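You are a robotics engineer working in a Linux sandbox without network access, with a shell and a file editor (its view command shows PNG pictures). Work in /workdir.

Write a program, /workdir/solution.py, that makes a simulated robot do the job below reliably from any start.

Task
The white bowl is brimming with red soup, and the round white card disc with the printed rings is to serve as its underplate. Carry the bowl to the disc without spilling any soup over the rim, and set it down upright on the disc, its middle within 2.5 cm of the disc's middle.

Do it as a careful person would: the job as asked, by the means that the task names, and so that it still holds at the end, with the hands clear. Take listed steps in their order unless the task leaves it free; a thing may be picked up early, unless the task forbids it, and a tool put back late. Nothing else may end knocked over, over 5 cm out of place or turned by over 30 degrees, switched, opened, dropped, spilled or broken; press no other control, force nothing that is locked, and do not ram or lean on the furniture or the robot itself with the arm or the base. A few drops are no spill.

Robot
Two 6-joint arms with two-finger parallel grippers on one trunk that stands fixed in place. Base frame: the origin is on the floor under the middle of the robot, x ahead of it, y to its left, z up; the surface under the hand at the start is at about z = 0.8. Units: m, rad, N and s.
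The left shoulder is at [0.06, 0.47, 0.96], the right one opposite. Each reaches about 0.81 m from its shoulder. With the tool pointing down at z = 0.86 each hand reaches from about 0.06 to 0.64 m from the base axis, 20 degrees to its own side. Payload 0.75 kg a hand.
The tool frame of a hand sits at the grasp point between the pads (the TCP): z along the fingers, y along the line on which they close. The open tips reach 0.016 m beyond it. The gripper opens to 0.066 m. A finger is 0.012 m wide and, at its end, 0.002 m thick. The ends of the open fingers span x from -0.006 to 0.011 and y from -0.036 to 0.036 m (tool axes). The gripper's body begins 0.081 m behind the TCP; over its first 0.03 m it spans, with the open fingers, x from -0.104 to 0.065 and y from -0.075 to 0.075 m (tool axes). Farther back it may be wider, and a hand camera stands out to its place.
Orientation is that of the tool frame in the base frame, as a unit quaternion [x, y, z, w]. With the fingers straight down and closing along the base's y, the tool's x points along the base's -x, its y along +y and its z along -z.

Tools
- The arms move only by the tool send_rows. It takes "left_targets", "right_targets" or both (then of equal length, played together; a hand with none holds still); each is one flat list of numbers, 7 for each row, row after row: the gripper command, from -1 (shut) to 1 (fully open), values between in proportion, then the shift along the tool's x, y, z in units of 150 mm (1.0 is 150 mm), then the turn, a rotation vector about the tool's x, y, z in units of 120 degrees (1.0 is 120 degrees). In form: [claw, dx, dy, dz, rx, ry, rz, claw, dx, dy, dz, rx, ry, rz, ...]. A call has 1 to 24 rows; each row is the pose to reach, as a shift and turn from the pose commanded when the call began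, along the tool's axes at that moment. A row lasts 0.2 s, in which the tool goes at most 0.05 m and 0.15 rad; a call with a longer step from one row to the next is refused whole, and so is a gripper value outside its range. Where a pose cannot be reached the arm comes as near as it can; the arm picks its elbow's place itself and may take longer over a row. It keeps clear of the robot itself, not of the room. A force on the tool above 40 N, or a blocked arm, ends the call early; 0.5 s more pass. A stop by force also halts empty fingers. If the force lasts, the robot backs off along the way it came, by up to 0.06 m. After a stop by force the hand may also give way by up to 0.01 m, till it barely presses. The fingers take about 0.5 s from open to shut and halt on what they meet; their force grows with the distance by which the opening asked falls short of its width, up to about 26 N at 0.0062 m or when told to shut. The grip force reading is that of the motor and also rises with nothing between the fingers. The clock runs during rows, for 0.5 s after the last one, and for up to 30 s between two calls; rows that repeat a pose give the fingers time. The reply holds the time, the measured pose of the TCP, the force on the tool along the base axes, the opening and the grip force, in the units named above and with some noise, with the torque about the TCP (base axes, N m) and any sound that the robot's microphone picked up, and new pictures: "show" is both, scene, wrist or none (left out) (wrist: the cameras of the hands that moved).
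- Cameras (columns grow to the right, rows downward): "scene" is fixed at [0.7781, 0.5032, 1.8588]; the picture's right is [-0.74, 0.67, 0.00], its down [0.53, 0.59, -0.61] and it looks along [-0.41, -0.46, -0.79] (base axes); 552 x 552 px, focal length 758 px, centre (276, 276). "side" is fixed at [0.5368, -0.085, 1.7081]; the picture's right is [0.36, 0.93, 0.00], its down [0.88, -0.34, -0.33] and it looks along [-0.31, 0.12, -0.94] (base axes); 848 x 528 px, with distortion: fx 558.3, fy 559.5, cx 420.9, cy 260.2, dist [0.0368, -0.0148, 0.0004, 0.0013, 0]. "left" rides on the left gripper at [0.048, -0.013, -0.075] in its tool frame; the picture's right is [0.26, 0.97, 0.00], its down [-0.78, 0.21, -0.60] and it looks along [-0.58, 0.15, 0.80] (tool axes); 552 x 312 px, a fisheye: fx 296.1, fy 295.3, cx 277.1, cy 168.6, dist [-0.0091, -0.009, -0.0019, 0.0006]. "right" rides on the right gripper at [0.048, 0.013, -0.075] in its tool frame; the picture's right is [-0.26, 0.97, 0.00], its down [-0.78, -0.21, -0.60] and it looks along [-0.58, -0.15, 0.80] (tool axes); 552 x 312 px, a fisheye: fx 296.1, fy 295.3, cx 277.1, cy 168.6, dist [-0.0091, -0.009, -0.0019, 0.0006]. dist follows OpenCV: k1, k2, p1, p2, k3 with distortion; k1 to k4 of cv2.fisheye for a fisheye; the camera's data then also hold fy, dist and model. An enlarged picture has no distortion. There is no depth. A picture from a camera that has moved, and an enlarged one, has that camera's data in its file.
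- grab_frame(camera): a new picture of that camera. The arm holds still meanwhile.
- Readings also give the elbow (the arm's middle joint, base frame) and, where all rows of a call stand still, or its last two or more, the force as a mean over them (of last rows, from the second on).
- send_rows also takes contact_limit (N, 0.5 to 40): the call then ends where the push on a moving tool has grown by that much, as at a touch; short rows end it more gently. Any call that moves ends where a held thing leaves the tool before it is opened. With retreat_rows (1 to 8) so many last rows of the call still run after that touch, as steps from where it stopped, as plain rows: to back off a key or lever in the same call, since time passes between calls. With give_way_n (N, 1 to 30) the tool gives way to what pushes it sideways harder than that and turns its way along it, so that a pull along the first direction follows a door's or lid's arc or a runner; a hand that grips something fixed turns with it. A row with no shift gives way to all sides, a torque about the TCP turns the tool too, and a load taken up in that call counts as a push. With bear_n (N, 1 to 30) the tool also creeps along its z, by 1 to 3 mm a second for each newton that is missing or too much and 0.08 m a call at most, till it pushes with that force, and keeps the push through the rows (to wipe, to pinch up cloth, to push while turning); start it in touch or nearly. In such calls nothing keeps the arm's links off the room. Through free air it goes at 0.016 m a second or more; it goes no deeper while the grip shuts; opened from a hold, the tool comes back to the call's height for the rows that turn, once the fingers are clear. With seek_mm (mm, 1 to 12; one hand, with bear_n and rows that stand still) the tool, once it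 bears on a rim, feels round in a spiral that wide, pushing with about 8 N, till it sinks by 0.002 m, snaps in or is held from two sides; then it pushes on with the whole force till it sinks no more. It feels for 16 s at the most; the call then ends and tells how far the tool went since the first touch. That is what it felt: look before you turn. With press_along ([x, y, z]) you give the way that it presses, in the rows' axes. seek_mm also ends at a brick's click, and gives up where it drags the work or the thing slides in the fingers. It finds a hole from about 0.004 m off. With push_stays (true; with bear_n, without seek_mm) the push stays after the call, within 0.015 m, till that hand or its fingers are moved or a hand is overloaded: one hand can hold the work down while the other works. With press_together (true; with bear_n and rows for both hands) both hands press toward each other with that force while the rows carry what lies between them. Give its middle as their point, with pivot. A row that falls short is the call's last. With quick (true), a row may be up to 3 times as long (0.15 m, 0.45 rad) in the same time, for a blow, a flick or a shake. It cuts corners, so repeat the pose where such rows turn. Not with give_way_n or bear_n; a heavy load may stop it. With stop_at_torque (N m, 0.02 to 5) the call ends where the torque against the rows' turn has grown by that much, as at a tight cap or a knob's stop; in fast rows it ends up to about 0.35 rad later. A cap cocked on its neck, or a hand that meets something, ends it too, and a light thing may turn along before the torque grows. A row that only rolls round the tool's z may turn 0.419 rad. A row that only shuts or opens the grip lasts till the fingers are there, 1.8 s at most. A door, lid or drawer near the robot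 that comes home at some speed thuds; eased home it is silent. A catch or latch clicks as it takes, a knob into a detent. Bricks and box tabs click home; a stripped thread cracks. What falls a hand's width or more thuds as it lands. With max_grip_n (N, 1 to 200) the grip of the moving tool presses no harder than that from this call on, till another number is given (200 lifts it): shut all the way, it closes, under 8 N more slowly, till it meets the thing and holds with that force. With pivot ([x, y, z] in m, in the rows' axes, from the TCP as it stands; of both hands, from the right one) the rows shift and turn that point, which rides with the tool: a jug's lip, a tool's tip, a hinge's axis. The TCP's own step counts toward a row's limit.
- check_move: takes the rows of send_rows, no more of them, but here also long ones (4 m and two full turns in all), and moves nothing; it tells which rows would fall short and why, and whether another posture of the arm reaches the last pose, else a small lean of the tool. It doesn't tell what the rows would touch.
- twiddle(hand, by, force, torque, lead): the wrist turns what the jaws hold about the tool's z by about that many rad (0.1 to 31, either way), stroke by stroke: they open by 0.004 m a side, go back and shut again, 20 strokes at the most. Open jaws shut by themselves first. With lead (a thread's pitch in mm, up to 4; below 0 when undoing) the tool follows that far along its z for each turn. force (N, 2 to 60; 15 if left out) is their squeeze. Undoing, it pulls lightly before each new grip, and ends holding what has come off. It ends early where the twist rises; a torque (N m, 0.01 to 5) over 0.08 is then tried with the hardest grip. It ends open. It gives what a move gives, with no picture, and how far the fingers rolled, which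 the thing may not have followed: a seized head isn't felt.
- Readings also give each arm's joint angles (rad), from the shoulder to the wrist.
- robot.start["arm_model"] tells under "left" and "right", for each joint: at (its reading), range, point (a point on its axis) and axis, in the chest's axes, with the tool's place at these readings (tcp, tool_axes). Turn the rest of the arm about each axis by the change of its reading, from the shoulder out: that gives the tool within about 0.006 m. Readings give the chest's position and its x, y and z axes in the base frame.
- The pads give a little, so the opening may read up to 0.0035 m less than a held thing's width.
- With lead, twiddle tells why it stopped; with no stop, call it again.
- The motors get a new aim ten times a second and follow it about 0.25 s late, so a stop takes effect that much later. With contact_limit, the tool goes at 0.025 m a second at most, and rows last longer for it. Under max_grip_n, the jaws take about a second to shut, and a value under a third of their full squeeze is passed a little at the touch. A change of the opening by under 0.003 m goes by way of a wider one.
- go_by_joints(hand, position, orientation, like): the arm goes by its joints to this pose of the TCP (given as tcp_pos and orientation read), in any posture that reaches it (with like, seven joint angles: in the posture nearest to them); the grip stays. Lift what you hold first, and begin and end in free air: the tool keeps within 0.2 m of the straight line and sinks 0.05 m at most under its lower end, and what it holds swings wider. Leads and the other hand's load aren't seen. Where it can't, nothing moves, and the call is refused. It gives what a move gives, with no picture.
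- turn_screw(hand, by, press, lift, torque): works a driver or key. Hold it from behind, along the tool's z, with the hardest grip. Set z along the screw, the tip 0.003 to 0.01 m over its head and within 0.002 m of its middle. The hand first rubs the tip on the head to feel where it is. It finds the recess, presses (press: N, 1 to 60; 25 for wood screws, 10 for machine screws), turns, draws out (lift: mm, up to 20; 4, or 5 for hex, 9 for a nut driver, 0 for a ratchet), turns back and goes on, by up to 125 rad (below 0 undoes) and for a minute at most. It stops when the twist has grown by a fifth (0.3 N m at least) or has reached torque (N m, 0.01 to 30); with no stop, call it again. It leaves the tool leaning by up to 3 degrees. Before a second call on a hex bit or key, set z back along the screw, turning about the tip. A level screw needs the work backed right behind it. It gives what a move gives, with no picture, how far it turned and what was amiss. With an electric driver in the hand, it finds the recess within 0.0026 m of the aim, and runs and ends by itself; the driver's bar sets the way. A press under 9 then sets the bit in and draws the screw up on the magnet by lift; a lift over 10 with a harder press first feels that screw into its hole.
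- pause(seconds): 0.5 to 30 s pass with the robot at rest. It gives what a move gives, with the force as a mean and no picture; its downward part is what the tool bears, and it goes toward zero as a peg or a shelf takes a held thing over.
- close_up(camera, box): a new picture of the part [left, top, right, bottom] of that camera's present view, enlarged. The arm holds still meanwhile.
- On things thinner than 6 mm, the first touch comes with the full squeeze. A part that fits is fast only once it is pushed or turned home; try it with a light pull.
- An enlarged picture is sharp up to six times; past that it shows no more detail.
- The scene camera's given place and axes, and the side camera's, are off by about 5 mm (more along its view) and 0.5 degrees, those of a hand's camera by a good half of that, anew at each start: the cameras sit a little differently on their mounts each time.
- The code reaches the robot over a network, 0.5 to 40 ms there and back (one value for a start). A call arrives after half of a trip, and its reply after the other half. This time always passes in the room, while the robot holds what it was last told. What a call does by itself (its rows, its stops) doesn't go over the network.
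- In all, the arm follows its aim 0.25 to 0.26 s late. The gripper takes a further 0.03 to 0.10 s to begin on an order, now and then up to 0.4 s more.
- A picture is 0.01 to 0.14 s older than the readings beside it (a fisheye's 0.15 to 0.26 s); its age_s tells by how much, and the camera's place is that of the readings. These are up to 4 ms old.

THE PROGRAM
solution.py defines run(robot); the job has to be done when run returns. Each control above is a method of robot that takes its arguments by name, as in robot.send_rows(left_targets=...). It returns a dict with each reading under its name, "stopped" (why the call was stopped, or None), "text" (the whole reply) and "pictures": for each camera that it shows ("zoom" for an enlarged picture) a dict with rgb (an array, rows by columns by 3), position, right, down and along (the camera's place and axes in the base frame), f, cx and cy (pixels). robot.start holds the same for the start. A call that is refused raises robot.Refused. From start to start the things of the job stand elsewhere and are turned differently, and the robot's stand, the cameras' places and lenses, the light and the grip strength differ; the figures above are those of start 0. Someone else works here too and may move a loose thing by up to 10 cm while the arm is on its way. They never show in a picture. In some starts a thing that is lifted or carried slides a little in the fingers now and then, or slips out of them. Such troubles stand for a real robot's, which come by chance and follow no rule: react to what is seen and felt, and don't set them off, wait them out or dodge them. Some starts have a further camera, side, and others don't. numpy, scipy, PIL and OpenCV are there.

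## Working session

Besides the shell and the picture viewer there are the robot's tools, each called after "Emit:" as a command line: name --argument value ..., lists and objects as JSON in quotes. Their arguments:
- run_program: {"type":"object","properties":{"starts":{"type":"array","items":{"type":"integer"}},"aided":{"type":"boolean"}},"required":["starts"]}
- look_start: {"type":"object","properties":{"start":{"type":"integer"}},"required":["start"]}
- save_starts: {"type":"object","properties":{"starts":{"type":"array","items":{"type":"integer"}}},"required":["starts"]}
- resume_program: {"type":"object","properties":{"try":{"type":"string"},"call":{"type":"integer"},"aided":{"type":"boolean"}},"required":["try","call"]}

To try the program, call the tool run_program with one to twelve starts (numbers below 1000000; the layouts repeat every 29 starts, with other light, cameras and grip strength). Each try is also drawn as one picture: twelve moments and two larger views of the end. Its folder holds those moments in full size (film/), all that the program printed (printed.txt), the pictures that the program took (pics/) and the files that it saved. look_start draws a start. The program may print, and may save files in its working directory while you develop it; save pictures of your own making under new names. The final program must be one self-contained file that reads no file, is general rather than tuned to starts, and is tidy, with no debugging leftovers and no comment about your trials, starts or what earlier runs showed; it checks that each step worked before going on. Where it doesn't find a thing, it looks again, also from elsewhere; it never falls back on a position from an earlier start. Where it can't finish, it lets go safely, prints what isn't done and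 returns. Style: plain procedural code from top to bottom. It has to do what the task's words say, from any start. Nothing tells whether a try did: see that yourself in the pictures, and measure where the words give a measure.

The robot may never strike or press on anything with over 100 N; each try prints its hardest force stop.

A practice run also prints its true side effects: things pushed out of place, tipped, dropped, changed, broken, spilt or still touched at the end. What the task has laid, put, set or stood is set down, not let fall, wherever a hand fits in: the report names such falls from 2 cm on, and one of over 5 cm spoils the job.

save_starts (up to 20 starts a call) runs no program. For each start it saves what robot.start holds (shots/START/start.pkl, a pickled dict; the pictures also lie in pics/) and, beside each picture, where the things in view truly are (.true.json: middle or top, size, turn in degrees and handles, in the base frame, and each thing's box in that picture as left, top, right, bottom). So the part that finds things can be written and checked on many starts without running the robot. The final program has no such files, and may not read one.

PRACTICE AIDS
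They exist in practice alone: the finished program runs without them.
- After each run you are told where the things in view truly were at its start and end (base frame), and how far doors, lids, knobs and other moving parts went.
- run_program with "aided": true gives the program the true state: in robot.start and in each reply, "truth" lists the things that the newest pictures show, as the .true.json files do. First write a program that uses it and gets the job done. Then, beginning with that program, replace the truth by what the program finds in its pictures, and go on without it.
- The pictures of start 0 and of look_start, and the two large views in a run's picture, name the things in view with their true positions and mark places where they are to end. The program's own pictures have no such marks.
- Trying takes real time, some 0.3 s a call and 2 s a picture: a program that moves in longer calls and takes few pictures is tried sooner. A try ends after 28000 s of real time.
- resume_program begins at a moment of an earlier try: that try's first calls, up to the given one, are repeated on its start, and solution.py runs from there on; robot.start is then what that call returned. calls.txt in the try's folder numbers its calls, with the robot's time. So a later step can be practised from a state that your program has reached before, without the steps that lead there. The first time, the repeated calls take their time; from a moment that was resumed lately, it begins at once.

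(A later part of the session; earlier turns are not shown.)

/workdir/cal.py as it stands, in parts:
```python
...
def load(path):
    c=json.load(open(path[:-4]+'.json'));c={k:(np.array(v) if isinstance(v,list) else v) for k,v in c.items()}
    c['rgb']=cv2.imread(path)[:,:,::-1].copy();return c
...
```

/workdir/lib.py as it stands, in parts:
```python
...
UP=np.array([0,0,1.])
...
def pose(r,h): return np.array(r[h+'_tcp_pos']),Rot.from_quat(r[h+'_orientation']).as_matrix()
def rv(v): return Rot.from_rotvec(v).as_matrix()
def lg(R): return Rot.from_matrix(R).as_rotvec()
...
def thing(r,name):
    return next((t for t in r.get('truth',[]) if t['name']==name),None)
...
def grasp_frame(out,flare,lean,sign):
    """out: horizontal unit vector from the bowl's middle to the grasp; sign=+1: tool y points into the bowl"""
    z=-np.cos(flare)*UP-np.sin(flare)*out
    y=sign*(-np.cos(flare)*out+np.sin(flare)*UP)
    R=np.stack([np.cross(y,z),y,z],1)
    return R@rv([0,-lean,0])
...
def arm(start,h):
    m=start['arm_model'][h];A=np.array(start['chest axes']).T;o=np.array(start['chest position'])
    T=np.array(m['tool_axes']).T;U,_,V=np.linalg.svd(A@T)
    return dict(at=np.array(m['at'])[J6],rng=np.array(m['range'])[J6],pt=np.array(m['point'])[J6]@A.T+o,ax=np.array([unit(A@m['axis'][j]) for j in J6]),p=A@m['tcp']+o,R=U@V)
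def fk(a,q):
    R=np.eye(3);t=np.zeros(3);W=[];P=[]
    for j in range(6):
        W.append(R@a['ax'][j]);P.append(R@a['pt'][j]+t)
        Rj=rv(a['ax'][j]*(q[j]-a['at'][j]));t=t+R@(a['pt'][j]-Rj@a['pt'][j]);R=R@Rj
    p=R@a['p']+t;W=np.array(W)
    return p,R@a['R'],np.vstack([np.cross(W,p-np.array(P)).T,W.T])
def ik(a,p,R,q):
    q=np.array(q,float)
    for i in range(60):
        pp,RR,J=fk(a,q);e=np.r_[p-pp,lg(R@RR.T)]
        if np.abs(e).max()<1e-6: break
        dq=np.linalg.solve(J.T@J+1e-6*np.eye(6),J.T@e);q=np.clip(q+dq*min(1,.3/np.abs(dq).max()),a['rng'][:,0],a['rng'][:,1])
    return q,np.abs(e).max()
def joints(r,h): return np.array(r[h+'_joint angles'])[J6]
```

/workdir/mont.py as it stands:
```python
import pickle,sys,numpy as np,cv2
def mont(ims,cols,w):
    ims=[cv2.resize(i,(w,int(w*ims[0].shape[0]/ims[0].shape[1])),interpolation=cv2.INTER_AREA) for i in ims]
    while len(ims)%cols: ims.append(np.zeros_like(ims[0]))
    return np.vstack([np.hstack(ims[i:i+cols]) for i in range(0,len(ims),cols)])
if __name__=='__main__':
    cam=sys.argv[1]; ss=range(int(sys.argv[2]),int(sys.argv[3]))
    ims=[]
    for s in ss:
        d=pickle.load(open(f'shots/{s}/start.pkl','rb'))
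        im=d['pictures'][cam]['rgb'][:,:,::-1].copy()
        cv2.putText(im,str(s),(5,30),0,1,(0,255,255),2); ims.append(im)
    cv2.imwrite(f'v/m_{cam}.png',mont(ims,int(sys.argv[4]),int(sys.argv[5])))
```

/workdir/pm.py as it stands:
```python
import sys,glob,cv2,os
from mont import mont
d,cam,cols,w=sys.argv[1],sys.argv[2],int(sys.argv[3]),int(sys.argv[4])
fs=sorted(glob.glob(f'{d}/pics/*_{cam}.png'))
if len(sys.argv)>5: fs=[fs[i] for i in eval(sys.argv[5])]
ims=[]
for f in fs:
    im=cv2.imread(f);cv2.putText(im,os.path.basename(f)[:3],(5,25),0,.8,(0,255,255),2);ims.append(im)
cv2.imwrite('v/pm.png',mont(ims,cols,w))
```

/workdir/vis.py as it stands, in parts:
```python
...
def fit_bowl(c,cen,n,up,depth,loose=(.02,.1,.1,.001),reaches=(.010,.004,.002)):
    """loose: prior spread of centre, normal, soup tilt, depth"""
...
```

```bash
cd /workdir; sed -i 's/^RIM_OUT=.*/RIM_OUT=.0600; RIM_IN=.0577; RIM_DROP=.0011; WALL_SLOPE=.52; SOUP_DEPTH=.0057; BOWL_HEIGHT=.051; TABLE=.8/' vis.py
cat > ctl.py <<'E'
FRICTION=np.radians([.2,1.05,.35,.2,.3,.3])
def cam_frame(c):
    U,_,V=np.linalg.svd(np.stack([c['right'],c['down'],c['along']],1));return U@V
def new_hand(robot,name):
    a=arm(robot.start,name);c=robot.start['pictures'][name];p,R=np.array(robot.start[name+'_tcp_pos']),a['R']
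    return dict(robot=robot,name=name,a=a,p=p,R=R,q=a['at'].copy(),qc=a['at'].copy(),bias=np.zeros(6),claw=1.,r=robot.start,
                mount=(R.T@(c['position']-p),R.T@cam_frame(c)),pic=c)
def play(H,qs,claws=None,show='none',**kw):
    p0,R0,_=fk(H['a'],H['qc']);rows=[]
    claws=[H['claw']]*len(qs) if claws is None else claws
    for q,g in zip(qs,claws):
        p,R,_=fk(H['a'],q);rows+=[g,*(R0.T@(p-p0)/.15),*(lg(R0.T@R)/np.radians(120))]
    r=H['robot'].send_rows(**{H['name']+'_targets':[float(x) for x in rows]},show=show,**kw)
    H['r']=r;H['qc']=qs[-1];H['claw']=claws[-1];n=H['name']
    if n in r.get('pictures',{}):
        H['pic']=c=r['pictures'][n];H['R']=cam_frame(c)@H['mount'][1].T;H['p']=np.array(r[n+'_tcp_pos'])
    else: H['p'],H['R']=pose(r,n)
    H['q']=ik(H['a'],H['p'],H['R'],joints(r,n))[0]
    if r['stopped']: print('STOPPED',r['stopped'],r['text']);H['qc']=H['q'].copy()
    return r
def glide(H,p,R,v=.15,w=.45,nmin=3,hold=0,show='none',load=0,**kw):
    a=H['a'];q0=H['q'].copy();p0,R0=H['p'],H['R'];dr=lg(R@R0.T)
    n=int(max(nmin,np.ceil(max(np.linalg.norm(p-p0)/v,np.linalg.norm(dr)/w)/.2)));n=min(n,22-hold)
    path=[q0]
    for t in(1-np.cos(np.pi*np.arange(1,n+1)/n))/2: path.append(ik(a,p0+t*(p-p0),rv(t*dr)@R0,path[-1])[0])
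    dq=path[-1]-q0;way=np.sign(dq)*(np.abs(dq)>np.radians(.08))
    lag0=H['qc']-q0;lag1=np.where(way!=0,H['bias']+way*FRICTION,lag0)
    qs=[q0+(lag0+lag1)/2,q0+lag1]+[q+lag1+load*(i+1)/n for i,q in enumerate(path[1:])]
    r=play(H,qs+qs[-1:]*hold,show=show,**kw)
    H['bias']=H['bias']+load
    lag=H['qc']-H['q'];b=np.where(way!=0,lag-way*FRICTION,H['bias'])
    H['bias']=np.clip(b,lag-FRICTION,lag+FRICTION);H['err']=(H['p']-p,np.degrees(lg(H['R']@R.T)))
    return r
def claw(H,opening,n=4,show='none',**kw):
    g=np.clip(opening/.033-1,-1,1)
    return play(H,[H['qc']]*n,list(np.linspace(H['claw'],g,n+1)[1:]),show=show,**kw)
def between(a,b):
    k=np.cross(a,b);s=np.linalg.norm(k);return rv(k/s*np.arctan2(s,a@b)) if s>1e-9 else np.eye(3)
def grasp_pose(H,centre,up,P):
    sign=-1 if H['name']=='left' else 1
    out=np.array([1.,0,0]);R=grasp_frame(out,np.radians(P['flare']),np.radians(P['lean']),sign)
    R0=grasp_frame(out,np.radians(P['flare']),0,sign)
    p=out*.0588+R0[:,2]*P['depth']-R[:,2]*.016
    w=p-.2*R[:,2];s=H['a']['pt'][1]-centre
    T=between(UP,up)@rv(UP*(np.arctan2(s[1],s[0])-np.arctan2(w[1],w[0])))
    return centre+T@p,T@R
E
cat > e3.py <<'E'
def run(robot):
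    st=robot.start;P=dict(flare=16,lean=0,depth=.022,lift=.02)
    P.update(VARIANTS.get(tuple(st['left_tcp_pos']),{}));print(P)
    Hs={n:new_hand(robot,n) for n in('left','right')};LOG=[]
    b=np.array(thing(st,'bead bowl')['centre']);b[2]=.851;d=np.array(thing(st,'braiding disc')['centre'])
    name=min(Hs,key=lambda n:max(np.linalg.norm((x-Hs[n]['a']['pt'][1])[:2]) for x in(b,d)))
    H=Hs[name];O=Hs['left' if name=='right' else 'right'];sy=1 if name=='left' else -1
    glide(O,np.array([.33,-sy*.42,1.08]),O['R'],v=.2)
    B=dict(centre=b,normal=UP,up=UP,depth=SOUP_DEPTH)
    def rep(tag):
        r=H['r'];t=thing(r,'bead bowl');R=H['R']
        print('%-6s'%tag,'z%.1f'%(H['p'][2]*1e3),'err',(H['err'][0]*1e3).round(1),H['err'][1].round(1)[:2],'bias',np.degrees(H['bias']).round(1)[1:5],'op%.1f'%(r[name+'_opening']*1e3),
          '| n',B['inner'],B['outer'],'tilt',np.degrees(R.T@(B['normal']-B['up'])).round(1)[:2],'d%.1f'%(B['depth']*1e3),'c',(R.T@(B['centre']-H['p'])*1e3).round(1),np.degrees(R.T@B['normal']).round(1)[:2],'cz%.1f'%(B['centre'][2]*1e3),'up',np.degrees(B['up'][:2]).round(1),'|',t and(t['centre'],t['tilt']))
        LOG.append((tag,{k:v for k,v in r.items() if k!='text'},dict(B),{k:v for k,v in H.items() if k not in('robot','r','pic')}))
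        pickle.dump(LOG,open('log.pkl','wb'))
    def look_table(reaches=(.010,.004,.002)):
        B.update(fit_bowl(H['pic'],B['centre'],B['normal'],B['normal'],B['depth'],loose=(.02,.05,.002,.0002),reaches=reaches))
    p,R=grasp_pose(H,b,UP,P)
    glide(H,p+.10*UP,R,hold=1,show='wrist');look_table((.02,.012,.004,.002));rep('hover')
    p,R=grasp_pose(H,B['centre'],B['normal'],P)
    glide(H,p-.045*R[:,2],R,v=.06,hold=1,show='wrist');look_table();rep('above')
    claw(H,.03)
    p,R=grasp_pose(H,B['centre'],B['normal'],P)
    glide(H,p,R,v=.03,hold=1,show='wrist');look_table();rep('down')
    for i in range(2):
        p,R=grasp_pose(H,B['centre'],B['normal'],P)
        if np.linalg.norm(p-H['p'])<.0015: break
        glide(H,p,R,v=.03,hold=1,show='wrist');look_table();rep('fix')
    def rel(): return [H['R'].T@(B['centre']-H['p']),H['R'].T@B['normal']]
    def look_held(G,up):
        f=fit_bowl(H['pic'],H['p']+H['R']@G[0],H['R']@G[1],up,B['depth'],loose=(.003,.03,.05,1e-5),reaches=(.006,.003,.002))
        B.update(f)
    G=rel();claw(H,.012,n=4);claw(H,0,n=6);play(H,[H['qc']]*3,show='wrist');look_held(G,B['up']);rep('shut')
    z0=B['centre'][2];sh=H['a']['pt'][1]
    def step(target,tag,v=.03,load=0):
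        G=rel();c=B['centre']
        yaw=np.arctan2(*(target-sh)[1::-1])-np.arctan2(*(c-sh)[1::-1]);Y=rv(UP*yaw)
        R=Y@between(B['normal'],B['up'])@H['R'];up=Y@B['up']
        J=fk(H['a'],H['q'])[2];arm_=c-H['p'];F=UP*load
        tau=J.T@np.r_[F,np.cross(arm_,F)]
        glide(H,target-R@G[0],R,v=v,hold=1,nmin=4,show='wrist',load=tau/np.array([43,265,227,10.4,37,10.4]));look_held(G,up);rep(tag)
    c0=B['centre'].copy()
    for dz,ld in((.002,2),(.004,2),(.007,0),(.012,0),(P['lift'],0)): step(c0+UP*dz,'lift',load=ld)
    goal=np.r_[d[:2]+(c0-b)[:2],z0+P['lift']]
    for i in range(12):
        c=B['centre'];v=goal-c;L=np.linalg.norm(v[:2])
        if L<.004: break
        k=np.ceil(L/.07);t=c+v/k;t[2]=goal[2];step(t,'carry')
    for dz in(.012,.008,.005,.003,.001,-.001,-.003): step(np.r_[goal[:2],z0+dz],'lower')
    G=rel();claw(H,.010,n=5,show='wrist');look_held(G,B['up']);rep('open');claw(H,.03,n=4)
    glide(H,H['p']-.05*H['R'][:,2],H['R'],v=.03);glide(H,H['p']+.08*UP,H['R'],show='both')
    print(thing(H['r'],'bead bowl'),thing(H['r'],'braiding disc'))
E
cat > mk.py <<'E'
import sys,pickle
V=eval(sys.argv[2]) if len(sys.argv)>2 else {}
D={tuple(pickle.load(open(f'shots/{s}/start.pkl','rb'))['left_tcp_pos']):v for s,v in V.items()}
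open('solution.py','w').write(''.join(open(f).read() for f in('lib.py','vis.py','ctl.py'))+f'VARIANTS={D}\n'+open(sys.argv[1]).read())
E
python3 mk.py e3.py
```

```text
(no output)
```

Emit:
run_program --starts '[2]' --aided true

```text
start 2: the program crashed; ended at 0 s after 1 calls; force stops 0; side effects: none; picture: runs/006_start2/film.png
truly, at the start (base frame, m): bead bowl middle [0.386, 0.08, 0.826], turned 91.0 degrees; braiding disc middle [0.507, 0.208, 0.801], turned 88.0 degrees; gift box lid middle [0.545, 0.405, 0.824], turned -86.0 degrees; gift box middle [0.545, 0.405, 0.815], turned -86.0 degrees; dip dish middle [0.655, 0.35, 0.815], turned -90.0 degrees; copper wire reel middle [0.64, 0.435, 0.81], turned -90.0 degrees; crimp bead packet middle [0.695, 0.004, 0.802], turned -90.0 degrees; eye pin middle [0.694, -0.059, 0.801], turned -90.0 degrees; crimp tube packet middle [0.703, 0.082, 0.804], turned -90.0 degrees; eye pin bag middle [0.718, -0.058, 0.801], turned -90.0 degrees; tweezers middle [0.712, 0.207, 0.803], turned -90.0 degrees; drop earring middle [0.72, 0.029, 0.806], turned -90.0 degrees; tweezer leg middle [0.723, 0.209, 0.803], turned to -0.0 degrees (shut 0.0, open 8.0); spray bottle middle [0.305, 0.675, 0.935], turned 180.0 degrees; toggle bar middle [0.731, -0.001, 0.802], turned -90.0 degrees; eye pin bag zip middle [0.738, -0.06, 0.801], turned to -0.0 degrees (shut 0.0, open 80.0)
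truly, at the end (base frame, m): bead bowl middle [0.386, 0.08, 0.826], turned 91.0 degrees; braiding disc middle [0.507, 0.208, 0.801], turned 88.0 degrees; gift box lid middle [0.545, 0.405, 0.824], turned -86.0 degrees; gift box middle [0.545, 0.405, 0.815], turned -86.0 degrees; dip dish middle [0.655, 0.35, 0.815], turned -90.0 degrees; copper wire reel middle [0.64, 0.435, 0.81], turned -90.0 degrees; crimp bead packet middle [0.695, 0.004, 0.802], turned -90.0 degrees; eye pin middle [0.694, -0.059, 0.801], turned -90.0 degrees; crimp tube packet middle [0.703, 0.082, 0.804], turned -90.0 degrees; eye pin bag middle [0.718, -0.058, 0.801], turned -90.0 degrees; tweezers middle [0.712, 0.207, 0.803], turned -90.0 degrees; drop earring middle [0.72, 0.029, 0.806], turned -90.0 degrees; tweezer leg middle [0.723, 0.209, 0.803], turned to -0.0 degrees (shut 0.0, open 8.0); spray bottle middle [0.305, 0.675, 0.935], turned 180.0 degrees; toggle bar middle [0.731, -0.001, 0.802], turned -90.0 degrees; eye pin bag zip middle [0.738, -0.06, 0.801], turned to -0.0 degrees (shut 0.0, open 80.0)
truly, parts that move: tweezer leg turns from 0 (shut) to 8 (open) degrees: -0 at the start, -0 to -0 on the way, -0 at the end; eye pin bag zip turns from 0 (shut) to 80 (open) degrees: -0 at the start, -0 to -0 on the way, -0 at the end
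{'flare': 16, 'lean': 0, 'depth': 0.022, 'lift': 0.02}
Traceback (most recent call last):
  File "solution.py", line 192, in run
    glide(O,np.array([.33,-sy*.42,1.08]),O['R'],v=.2)
    ~~~~~^^^^^^^^^^^^^^^^^^^^^^^^^^^^^^^^^^^^^^^^^^^^
  File "solution.py", line 166, in glide
    r=play(H,qs+qs[-1:]*hold,show=show,**kw)
  File "solution.py", line 150, in play
    r=H['robot'].send_rows(**{H['name']+'_targets':[float(x) for x in rows]},show=show,**kw)
Refused: row 7 steps farther than a row can; nothing moved
```

```bash
cd /workdir; cat runs/006_start2/printed.txt | tr -s ' '
```

```text
{'flare': 16, 'lean': 0, 'depth': 0.022, 'lift': 0.02}
Traceback (most recent call last):
 File "solution.py", line 192, in run
 glide(O,np.array([.33,-sy*.42,1.08]),O['R'],v=.2)
 ~~~~~^^^^^^^^^^^^^^^^^^^^^^^^^^^^^^^^^^^^^^^^^^^^
 File "solution.py", line 166, in glide
 r=play(H,qs+qs[-1:]*hold,show=show,**kw)
 File "solution.py", line 150, in play
 r=H['robot'].send_rows(**{H['name']+'_targets':[float(x) for x in rows]},show=show,**kw)
Refused: row 7 steps farther than a row can; nothing moved
```

```bash
cd /workdir; sed -i 's/,v=.2)/)/' e3.py; sed -i 's/v=.15,w=.45/v=.14,w=.42/' ctl.py; python3 mk.py e3.py
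```

```text
(no output)
```

Emit:
run_program --starts '[2]' --aided true

```text
start 2: the program crashed; ended at 26 s after 10 calls; force stops 0; side effects: bead bowl is still touched; picture: runs/007_start2/film.png
truly, at the start (base frame, m): bead bowl middle [0.386, 0.08, 0.826], turned 91.0 degrees; braiding disc middle [0.507, 0.208, 0.801], turned 88.0 degrees; gift box lid middle [0.545, 0.405, 0.824], turned -86.0 degrees; gift box middle [0.545, 0.405, 0.815], turned -86.0 degrees; dip dish middle [0.655, 0.35, 0.815], turned -90.0 degrees; copper wire reel middle [0.64, 0.435, 0.81], turned -90.0 degrees; crimp bead packet middle [0.695, 0.004, 0.802], turned -90.0 degrees; eye pin middle [0.694, -0.059, 0.801], turned -90.0 degrees; crimp tube packet middle [0.703, 0.082, 0.804], turned -90.0 degrees; eye pin bag middle [0.718, -0.058, 0.801], turned -90.0 degrees; tweezers middle [0.712, 0.207, 0.803], turned -90.0 degrees; drop earring middle [0.72, 0.029, 0.806], turned -90.0 degrees; tweezer leg middle [0.723, 0.209, 0.803], turned to -0.0 degrees (shut 0.0, open 8.0); spray bottle middle [0.305, 0.675, 0.935], turned 180.0 degrees; toggle bar middle [0.731, -0.001, 0.802], turned -90.0 degrees; eye pin bag zip middle [0.738, -0.06, 0.801], turned to -0.0 degrees (shut 0.0, open 80.0)
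truly, at the end (base frame, m): bead bowl middle [0.385, 0.081, 0.826], turned 90.0 degrees; braiding disc middle [0.507, 0.208, 0.801], turned 88.0 degrees; chasing hammer middle [0.273, -0.647, 0.812], turned 88.0 degrees; order card middle [0.385, -0.585, 0.8], turned -87.0 degrees; gift box lid middle [0.545, 0.405, 0.824], turned -86.0 degrees; gift box middle [0.545, 0.405, 0.815], turned -86.0 degrees; steel bench block middle [0.545, -0.42, 0.81], turned -85.0 degrees; rubber stamp middle [0.54, -0.53, 0.839], turned -10.0 degrees; crimp tube packet middle [0.703, 0.082, 0.804], turned -90.0 degrees; crimp bead packet middle [0.695, 0.004, 0.802], turned -90.0 degrees; head pin bag middle [0.731, 0.155, 0.803], turned -90.0 degrees; tweezers middle [0.712, 0.207, 0.803], turned -90.0 degrees; tweezer leg middle [0.723, 0.209, 0.803], turned to -0.0 degrees (shut 0.0, open 8.0); drop earring middle [0.72, 0.029, 0.806], turned -90.0 degrees; eye pin middle [0.693, -0.055, 0.801], turned -87.0 degrees; eye pin middle [0.694, -0.059, 0.801], turned -90.0 degrees
truly, parts that move: tweezer leg turns from 0 (shut) to 8 (open) degrees: -0 at the start, -0 to -0 on the way, -0 at the end; eye pin bag zip turns from 0 (shut) to 80 (open) degrees: -0 at the start, -0 to -0 on the way, -0 at the end
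{'flare': 16, 'lean': 0, 'depth': 0.022, 'lift': 0.02}
hover  z941.3 err [-1.4 -0.4 -3.9] [0.7 0.2] bias [-0.5  0.1  0.2 -0.2] op66.0 | n 76 73 tilt [-0. -0.] d5.7 c [ -0.5 -29.1 103.6] [ -2.9 -15.1] cz849.0 up [2.  1.7] | ([0.386, 0.08, 0.826], 0)
above  z886.7 err [3.3 0.8 0.2] [ 0.  -0.2] bias [-0.7  0.4  0.3 -0.3] op66.0 | n 56 64 tilt [0. 0.] d5.7 c [ -1.5 -55.7  54.8] [  0.3 -15.5] cz849.5 up [1.5 1.7] | ([0.386, 0.08, 0.826], 0)
down   z843.9 err [-1.1  0.5  0.6] [-0.2 -0.2] bias [-0.4  0.4  0.5  0.2] op30.4 | n 41 51 tilt [ 0. -0.] d5.4 c [ -2.6 -57.4  11.2] [  0.1 -16.1] cz849.5 up [1.4 1.7] | ([0.386, 0.08, 0.826], 0)
fix    z840.6 err [-2.   2.2 -2.8] [0.6 0. ] bias [-0.4 -0.1  0.6  0.3] op30.4 | n 37 51 tilt [ 0. -0.] d5.3 c [ -1.1 -60.6   7.3] [ -0.3 -15.3] cz850.1 up [1.4 1.7] | ([0.386, 0.08, 0.826], 0)
fix    z844.4 err [0.5 1.3 0.4] [0.1 0.4] bias [-0.4  0.   0.3 -0.2] op30.4 | n 41 50 tilt [0. 0.] d5.2 c [  1.9 -57.2  10.4] [  0.3 -15.6] cz850.3 up [1.4 1.6] | ([0.386, 0.08, 0.826], 0)
Traceback (most recent call last):
  File "solution.py", line 217, in run
    G=rel();claw(H,.012,n=4);claw(H,0,n=6);play(H,[H['qc']]*3,show='wrist');look_held(G,B['up']);rep('shut')
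                                                                            ~~~~~~~~~^^^^^^^^^^^
  File "solution.py", line 216, in look_held
    B.update(f)
    ~~~~~~~~^^^
TypeError: 'NoneType' object is not iterable
```

```bash
cd /workdir; cat runs/007_start2/printed.txt | tr -s ' '
```

```text
{'flare': 16, 'lean': 0, 'depth': 0.022, 'lift': 0.02}
hover z941.3 err [-1.4 -0.4 -3.9] [0.7 0.2] bias [-0.5 0.1 0.2 -0.2] op66.0 | n 76 73 tilt [-0. -0.] d5.7 c [ -0.5 -29.1 103.6] [ -2.9 -15.1] cz849.0 up [2. 1.7] | ([0.386, 0.08, 0.826], 0)
above z886.7 err [3.3 0.8 0.2] [ 0. -0.2] bias [-0.7 0.4 0.3 -0.3] op66.0 | n 56 64 tilt [0. 0.] d5.7 c [ -1.5 -55.7 54.8] [ 0.3 -15.5] cz849.5 up [1.5 1.7] | ([0.386, 0.08, 0.826], 0)
down z843.9 err [-1.1 0.5 0.6] [-0.2 -0.2] bias [-0.4 0.4 0.5 0.2] op30.4 | n 41 51 tilt [ 0. -0.] d5.4 c [ -2.6 -57.4 11.2] [ 0.1 -16.1] cz849.5 up [1.4 1.7] | ([0.386, 0.08, 0.826], 0)
fix z840.6 err [-2. 2.2 -2.8] [0.6 0. ] bias [-0.4 -0.1 0.6 0.3] op30.4 | n 37 51 tilt [ 0. -0.] d5.3 c [ -1.1 -60.6 7.3] [ -0.3 -15.3] cz850.1 up [1.4 1.7] | ([0.386, 0.08, 0.826], 0)
fix z844.4 err [0.5 1.3 0.4] [0.1 0.4] bias [-0.4 0. 0.3 -0.2] op30.4 | n 41 50 tilt [0. 0.] d5.2 c [ 1.9 -57.2 10.4] [ 0.3 -15.6] cz850.3 up [1.4 1.6] | ([0.386, 0.08, 0.826], 0)
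Traceback (most recent call last):
 File "solution.py", line 217, in run
 G=rel();claw(H,.012,n=4);claw(H,0,n=6);play(H,[H['qc']]*3,show='wrist');look_held(G,B['up']);rep('shut')
 ~~~~~~~~~^^^^^^^^^^^
 File "solution.py", line 216, in look_held
 B.update(f)
 ~~~~~~~~^^^
TypeError: 'NoneType' object is not iterable
```

```bash
cd /workdir; python3 pm.py runs/007_start2 left 3 552 "[1,2,3,4,5,6]"; cat runs/007_start2/calls.txt
```

```text
1 4.0 s send_rows
2 6.9 s send_rows
3 9.1 s send_rows
4 10.4 s send_rows
5 13.1 s send_rows
6 14.9 s send_rows
7 16.6 s send_rows
8 18.0 s send_rows
9 24.9 s send_rows
10 26.0 s send_rows
```

View /workdir/v/pm.png

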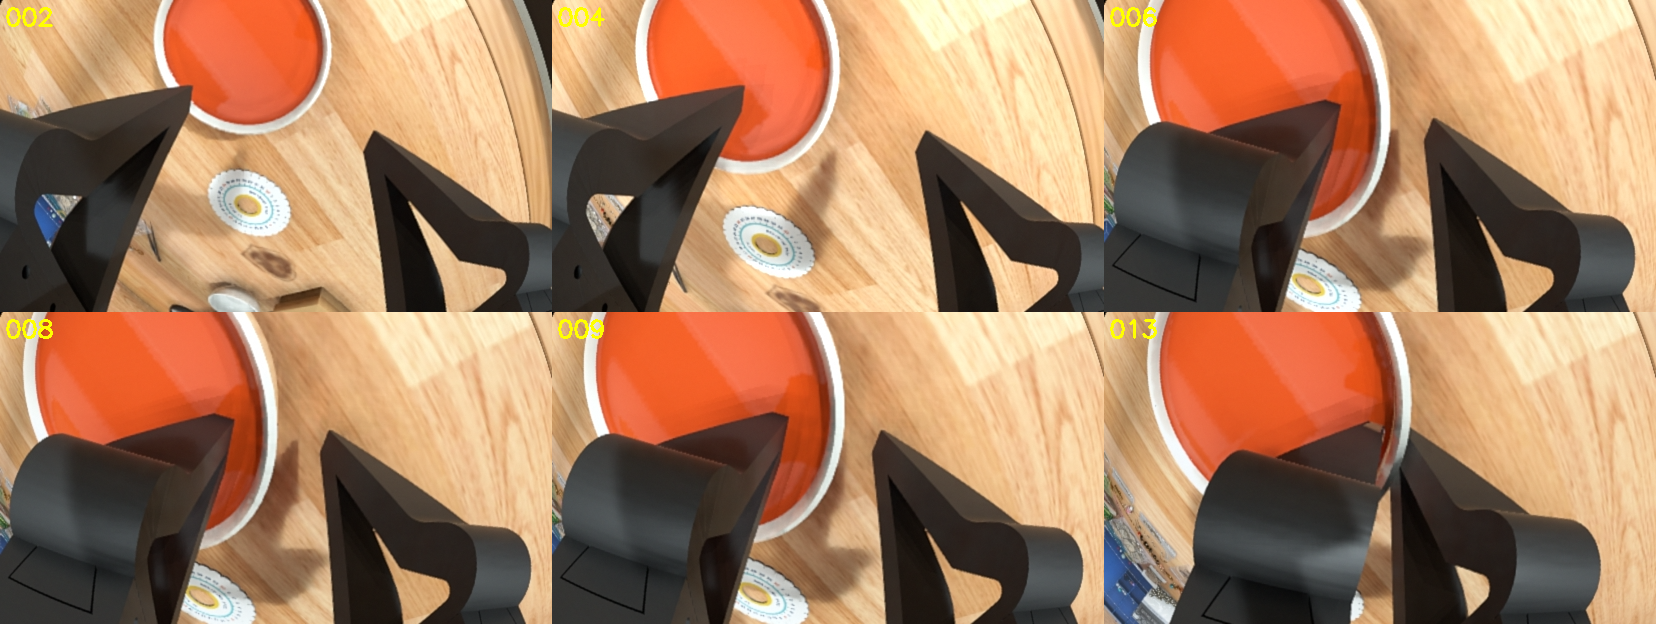

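```bash
cd /workdir; sed -i 's/out\*.0588/out*.056/' ctl.py; sed -i 's/claw(H,.012,n=4);claw(H,0,n=6);/claw(H,0,n=8);/; s/loose=(.003,.03,.05,1e-5),reaches=(.006,.003,.002)/loose=(.003,.02,.05,1e-5),reaches=(.012,.005,.002)/; s/<.0015: break/<.003: break/' e3.py; python3 mk.py e3.py
```

```text
(no output)
```

Emit:
run_program --starts '[2]' --aided true

```text
start 2: the program ran to its end; ended at 60 s after 27 calls; force stops 0; side effects: none; picture: runs/008_start2/film.png
truly, at the start (base frame, m): bead bowl middle [0.386, 0.08, 0.826], turned 91.0 degrees; braiding disc middle [0.507, 0.208, 0.801], turned 88.0 degrees; gift box lid middle [0.545, 0.405, 0.824], turned -86.0 degrees; gift box middle [0.545, 0.405, 0.815], turned -86.0 degrees; dip dish middle [0.655, 0.35, 0.815], turned -90.0 degrees; copper wire reel middle [0.64, 0.435, 0.81], turned -90.0 degrees; crimp bead packet middle [0.695, 0.004, 0.802], turned -90.0 degrees; eye pin middle [0.694, -0.059, 0.801], turned -90.0 degrees; crimp tube packet middle [0.703, 0.082, 0.804], turned -90.0 degrees; eye pin bag middle [0.718, -0.058, 0.801], turned -90.0 degrees; tweezers middle [0.712, 0.207, 0.803], turned -90.0 degrees; drop earring middle [0.72, 0.029, 0.806], turned -90.0 degrees; tweezer leg middle [0.723, 0.209, 0.803], turned to -0.0 degrees (shut 0.0, open 8.0); spray bottle middle [0.305, 0.675, 0.935], turned 180.0 degrees; toggle bar middle [0.731, -0.001, 0.802], turned -90.0 degrees; eye pin bag zip middle [0.738, -0.06, 0.801], turned to -0.0 degrees (shut 0.0, open 80.0)
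truly, at the end (base frame, m): bead bowl middle [0.51, 0.207, 0.827], turned 109.0 degrees; braiding disc middle [0.509, 0.206, 0.801], turned 88.0 degrees; gift box lid middle [0.545, 0.405, 0.824], turned -86.0 degrees; gift box middle [0.545, 0.405, 0.815], turned -86.0 degrees; copper wire reel middle [0.64, 0.435, 0.81], turned -90.0 degrees; tweezers middle [0.712, 0.207, 0.803], turned -90.0 degrees; tweezer leg middle [0.723, 0.209, 0.803], turned to -0.0 degrees (shut 0.0, open 8.0); chasing hammer middle [0.273, -0.647, 0.812], turned 88.0 degrees; order card middle [0.385, -0.585, 0.8], turned -87.0 degrees; head pin bag middle [0.731, 0.155, 0.803], turned -90.0 degrees; crimp tube packet middle [0.703, 0.082, 0.804], turned -90.0 degrees; steel bench block middle [0.545, -0.42, 0.81], turned -85.0 degrees; rubber stamp middle [0.54, -0.53, 0.839], turned -10.0 degrees; resin pendant middle [0.613, 0.523, 0.803], turned -30.0 degrees; head pin bag zip middle [0.764, 0.151, 0.803], turned to -0.0 degrees (shut 0.0, open 80.0); amber bracelet first link middle [0.78, 0.21, 0.801], turned to -0.0 degrees (shut 0.0, open 100.0)
truly, parts that move: tweezer leg turns from 0 (shut) to 8 (open) degrees: -0 at the start, -0 to -0 on the way, -0 at the end; eye pin bag zip turns from 0 (shut) to 80 (open) degrees: -0 at the start, -0 to -0 on the way, -0 at the end; head pin bag zip turns from 0 (shut) to 80 (open) degrees: -0 at the start, -0 to -0 on the way, -0 at the end; amber bracelet first link turns from 0 (shut) to 100 (open) degrees: -0 at the start, -0 to -0 on the way, -0 at the end
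8.8] [ -0.1 -16.6] cz871.2 up [1.5 2. ] | ([0.384, 0.079, 0.847], 0)
carry  z863.1 err [0.5 1.2 0.5] [-0.1 -0.4] bias [-1.  -0.6  0.6  0.2] op3.8 | n 37 44 tilt [-0.2  0.5] d5.3 c [  3.1 -53.4   9.2] [ -0.2 -16.7] cz870.8 up [1.2 1.8] | ([0.426, 0.123, 0.846], 0)
carry  z864.0 err [-0.1 -1.   0.9] [-0.  0.] bias [-1.  -0.4  0.6  0. ] op3.8 | n 39 43 tilt [0.2 0. ] d5.3 c [  3.4 -53.8   9.1] [ -0.  -16.7] cz871.4 up [1. 2.] | ([0.467, 0.164, 0.847], 0)
carry  z864.7 err [ 0.5 -0.   1.8] [-0.3  0.4] bias [-1.   0.  -0.4 -0.7] op3.8 | n 40 38 tilt [-0.4 -0.3] d5.3 c [  3.7 -53.6   9.6] [  0.1 -16.6] cz871.4 up [0.6 2.2] | ([0.508, 0.207, 0.847], 1)
lower  z856.9 err [-0.  -2.2  1.6] [-0.1 -0.4] bias [-0.8  0.   0.2 -0.4] op3.8 | n 38 36 tilt [0.  0.4] d5.3 c [  4.  -53.7   9.9] [  0.3 -16.7] cz864.0 up [0.6 1.9] | ([0.508, 0.206, 0.84], 0)
lower  z851.4 err [ 0.   0.7 -0.2] [-0.1 -0.2] bias [-0.7 -0.2 -0.2 -0.1] op3.8 | n 39 41 tilt [-0.2  0.2] d5.3 c [  4.2 -53.6   9.7] [  0.3 -16.7] cz858.4 up [0.6 1.7] | ([0.507, 0.208, 0.835], 0)
lower  z847.8 err [ 0.2 -0.5 -0.7] [ 0.2 -0.2] bias [-0.8 -0.3  0.4  0.1] op3.8 | n 38 42 tilt [0.3 0.1] d5.3 c [  4.1 -53.9   9.8] [  0.4 -16.7] cz854.7 up [0.4 1.7] | ([0.508, 0.208, 0.831], 0)
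lower  z846.2 err [ 0.5  1.2 -0.2] [0.2 0.1] bias [-0.8 -0.1  0.5 -0.2] op3.8 | n 40 43 tilt [ 0.1 -0.2] d5.3 c [  4.  -54.    9.5] [  0.3 -16.7] cz853.2 up [0.4 1.8] | ([0.508, 0.209, 0.829], 0)
lower  z844.1 err [-0.6  0.8  0.1] [-0.5  0.2] bias [-0.7 -0.4 -0.5  0. ] op3.8 | n 39 44 tilt [-0.5  0.1] d5.3 c [  3.4 -53.5   9.6] [  0.  -16.7] cz851.2 up [0.6 2. ] | ([0.507, 0.209, 0.827], 1)
lower  z843.6 err [ 2.2 -0.   1.2] [-0.1 -0.2] bias [-0.7 -0.   0.  -0.1] op3.8 | n 38 44 tilt [0.1 0.3] d5.3 c [  3.4 -53.6   9.3] [  0.  -16.4] cz851.0 up [0.5 2.2] | ([0.51, 0.208, 0.827], 0)
lower  z843.5 err [2.5 0.2 3.3] [ 0.1 -0.5] bias [-0.5  0.3  0.3 -0.2] op3.8 | n 38 44 tilt [0.3 0.5] d5.3 c [  3.2 -53.5   9.2] [ -0.1 -16.4] cz851.0 up [0.6 2.2] | ([0.51, 0.207, 0.827], 1)
open   z841.6 err [2.5 0.2 3.3] [ 0.1 -0.5] bias [-0.5  0.3  0.3 -0.2] op10.1 | n 33 41 tilt [ 0.3 -0.1] d5.3 c [  0.3 -55.1   7.8] [ -0.1 -16.8] cz850.8 up [0.6 2.3] | ([0.51, 0.207, 0.827], 0)
{'name': 'bead bowl', 'centre': [0.51, 0.207, 0.827], 'size': [0.12, 0.117, 0.051], 'yaw': 109.0, 'tilt': 0, 'foot_top_z': [0.802, 0.853]} {'name': 'braiding disc', 'centre': [0.509, 0.206, 0.801], 'size': [0.093, 0.093, 0.002], 'yaw': 88.0, 'tilt': 0, 'foot_top_z': [0.8, 0.802]}
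```

```bash
cd /workdir; cat runs/008_start2/printed.txt | tr -s ' ' | head -20
```

```text
{'flare': 16, 'lean': 0, 'depth': 0.022, 'lift': 0.02}
hover z940.6 err [-2. 0.1 -4.6] [0.9 0.4] bias [-0.6 0. 0.2 -0.4] op66.0 | n 76 73 tilt [-0. -0.] d5.7 c [ -0.8 -27.6 102.4] [ -2.9 -15. ] cz848.9 up [2.1 1.6] | ([0.386, 0.08, 0.826], 0)
above z886.7 err [3.6 0.8 0.2] [-0.1 -0.7] bias [-0.6 0. 0.8 0.2] op66.0 | n 61 64 tilt [0. 0.] d5.8 c [ -0.9 -51.7 54.7] [ -0.2 -15.9] cz848.8 up [1.7 1.7] | ([0.386, 0.08, 0.826], 0)
down z844.4 err [-0.9 -0.6 1.6] [-0.4 0.3] bias [-0.3 -0.1 0.2 0.2] op30.1 | n 42 53 tilt [ 0. -0.] d5.4 c [ -3. -54.6 10.3] [ 0.8 -16. ] cz849.8 up [1.4 1.5] | ([0.386, 0.08, 0.826], 0)
fix z842.8 err [ 0.8 0.7 -1. ] [0.3 0.2] bias [-0.6 0.2 0.3 -0.2] op30.1 | n 44 52 tilt [0. 0.] d5.3 c [ 0.9 -54.4 7.9] [ -0.1 -15.3] cz850.1 up [1.4 1.7] | ([0.386, 0.08, 0.826], 0)
shut z843.1 err [ 0.8 0.7 -1. ] [0.3 0.2] bias [-0.6 0.2 0.3 -0.2] op3.8 | n 43 43 tilt [ 0.5 -0.3] d5.3 c [ 2.6 -53.3 7.5] [ -0.2 -15.3] cz850.3 up [1.5 1.9] | ([0.385, 0.08, 0.826], 0)
lift z843.6 err [ 0.8 0.5 -1.2] [ 0.1 -0.1] bias [-1. -0. 0.3 -0.3] op3.8 | n 42 43 tilt [ 0.2 -0.4] d5.3 c [ 2.6 -53. 8.3] [ -0.3 -15.7] cz850.2 up [1.6 2. ] | ([0.386, 0.08, 0.826], 0)
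lift z847.4 err [ 0.4 -0.7 0.1] [-0.1 -0.2] bias [-1.2 -0.2 0.5 -0.6] op3.8 | n 41 44 tilt [ 0.1 -0.5] d5.3 c [ 2.7 -53.3 8.9] [ -0.4 -16.4] cz854.2 up [1.7 2.1] | ([0.385, 0.079, 0.83], 1)
lift z849.7 err [ 0.5 -1.2 -0.3] [-0.2 -0.2] bias [-1.3 -0.2 0.5 -0.3] op3.8 | n 39 43 tilt [-0. 0.1] d5.3 c [ 3. -53.4 9.2] [ -0.3 -16.5] cz857.0 up [1.5 2.1] | ([0.386, 0.078, 0.833], 0)
lift z853.2 err [-0.9 2. -1.8] [0.4 0.3] bias [-1.4 -0.2 0.7 -0.4] op3.8 | n 46 43 tilt [-0. -0.4] d5.3 c [ 3.1 -53.8 8.8] [ -0.2 -16.6] cz860.5 up [1.5 1.9] | ([0.384, 0.082, 0.836], 1)
lift z863.4 err [-0.7 -1.5 0.7] [-0.3 -0. ] bias [-1.3 -0.2 0.4 -0.3] op3.8 | n 43 43 tilt [-0.1 0.1] d5.3 c [ 3. -53.5 8.8] [ -0.1 -16.6] cz871.2 up [1.5 2. ] | ([0.384, 0.079, 0.847], 0)
carry z863.1 err [0.5 1.2 0.5] [-0.1 -0.4] bias [-1. -0.6 0.6 0.2] op3.8 | n 37 44 tilt [-0.2 0.5] d5.3 c [ 3.1 -53.4 9.2] [ -0.2 -16.7] cz870.8 up [1.2 1.8] | ([0.426, 0.123, 0.846], 0)
carry z864.0 err [-0.1 -1. 0.9] [-0. 0.] bias [-1. -0.4 0.6 0. ] op3.8 | n 39 43 tilt [0.2 0. ] d5.3 c [ 3.4 -53.8 9.1] [ -0. -16.7] cz871.4 up [1. 2.] | ([0.467, 0.164, 0.847], 0)
carry z864.7 err [ 0.5 -0. 1.8] [-0.3 0.4] bias [-1. 0. -0.4 -0.7] op3.8 | n 40 38 tilt [-0.4 -0.3] d5.3 c [ 3.7 -53.6 9.6] [ 0.1 -16.6] cz871.4 up [0.6 2.2] | ([0.508, 0.207, 0.847], 1)
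lower z856.9 err [-0. -2.2 1.6] [-0.1 -0.4] bias [-0.8 0. 0.2 -0.4] op3.8 | n 38 36 tilt [0. 0.4] d5.3 c [ 4. -53.7 9.9] [ 0.3 -16.7] cz864.0 up [0.6 1.9] | ([0.508, 0.206, 0.84], 0)
lower z851.4 err [ 0. 0.7 -0.2] [-0.1 -0.2] bias [-0.7 -0.2 -0.2 -0.1] op3.8 | n 39 41 tilt [-0.2 0.2] d5.3 c [ 4.2 -53.6 9.7] [ 0.3 -16.7] cz858.4 up [0.6 1.7] | ([0.507, 0.208, 0.835], 0)
lower z847.8 err [ 0.2 -0.5 -0.7] [ 0.2 -0.2] bias [-0.8 -0.3 0.4 0.1] op3.8 | n 38 42 tilt [0.3 0.1] d5.3 c [ 4.1 -53.9 9.8] [ 0.4 -16.7] cz854.7 up [0.4 1.7] | ([0.508, 0.208, 0.831], 0)
lower z846.2 err [ 0.5 1.2 -0.2] [0.2 0.1] bias [-0.8 -0.1 0.5 -0.2] op3.8 | n 40 43 tilt [ 0.1 -0.2] d5.3 c [ 4. -54. 9.5] [ 0.3 -16.7] cz853.2 up [0.4 1.8] | ([0.508, 0.209, 0.829], 0)
lower z844.1 err [-0.6 0.8 0.1] [-0.5 0.2] bias [-0.7 -0.4 -0.5 0. ] op3.8 | n 39 44 tilt [-0.5 0.1] d5.3 c [ 3.4 -53.5 9.6] [ 0. -16.7] cz851.2 up [0.6 2. ] | ([0.507, 0.209, 0.827], 1)
lower z843.6 err [ 2.2 -0. 1.2] [-0.1 -0.2] bias [-0.7 -0. 0. -0.1] op3.8 | n 38 44 tilt [0.1 0.3] d5.3 c [ 3.4 -53.6 9.3] [ 0. -16.4] cz851.0 up [0.5 2.2] | ([0.51, 0.208, 0.827], 0)
```

```bash
cd /workdir; python3 - <<'E'
s=open('e3.py').read()
s=s.replace("        print('%-6s'%tag,","        say('%-6s'%tag,").replace("glide(H,p+.10*UP,R,hold=1","glide(H,p-.10*R[:,2],R,hold=1").replace("glide(H,H['p']+.08*UP,H['R'],show='both')","glide(H,H['p']-.05*H['R'][:,2],H['R'],show='both')")
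s=s.replace("    print(thing(H['r'],'bead bowl'),thing(H['r'],'braiding disc'))\n","")
s="def say(*a): print(' '.join(' '.join(map(str,a)).split()),file=open('log.txt','a'))\n"+s
open('e3.py','w').write(s)
E
python3 mk.py e3.py "{1:dict(lean=-30),4:dict(lean=30),5:dict(lean=-20),6:dict(depth=.016),7:dict(depth=.028,flare=18),10:dict(lean=-20,depth=.018)}"
```

```text
(no output)
```

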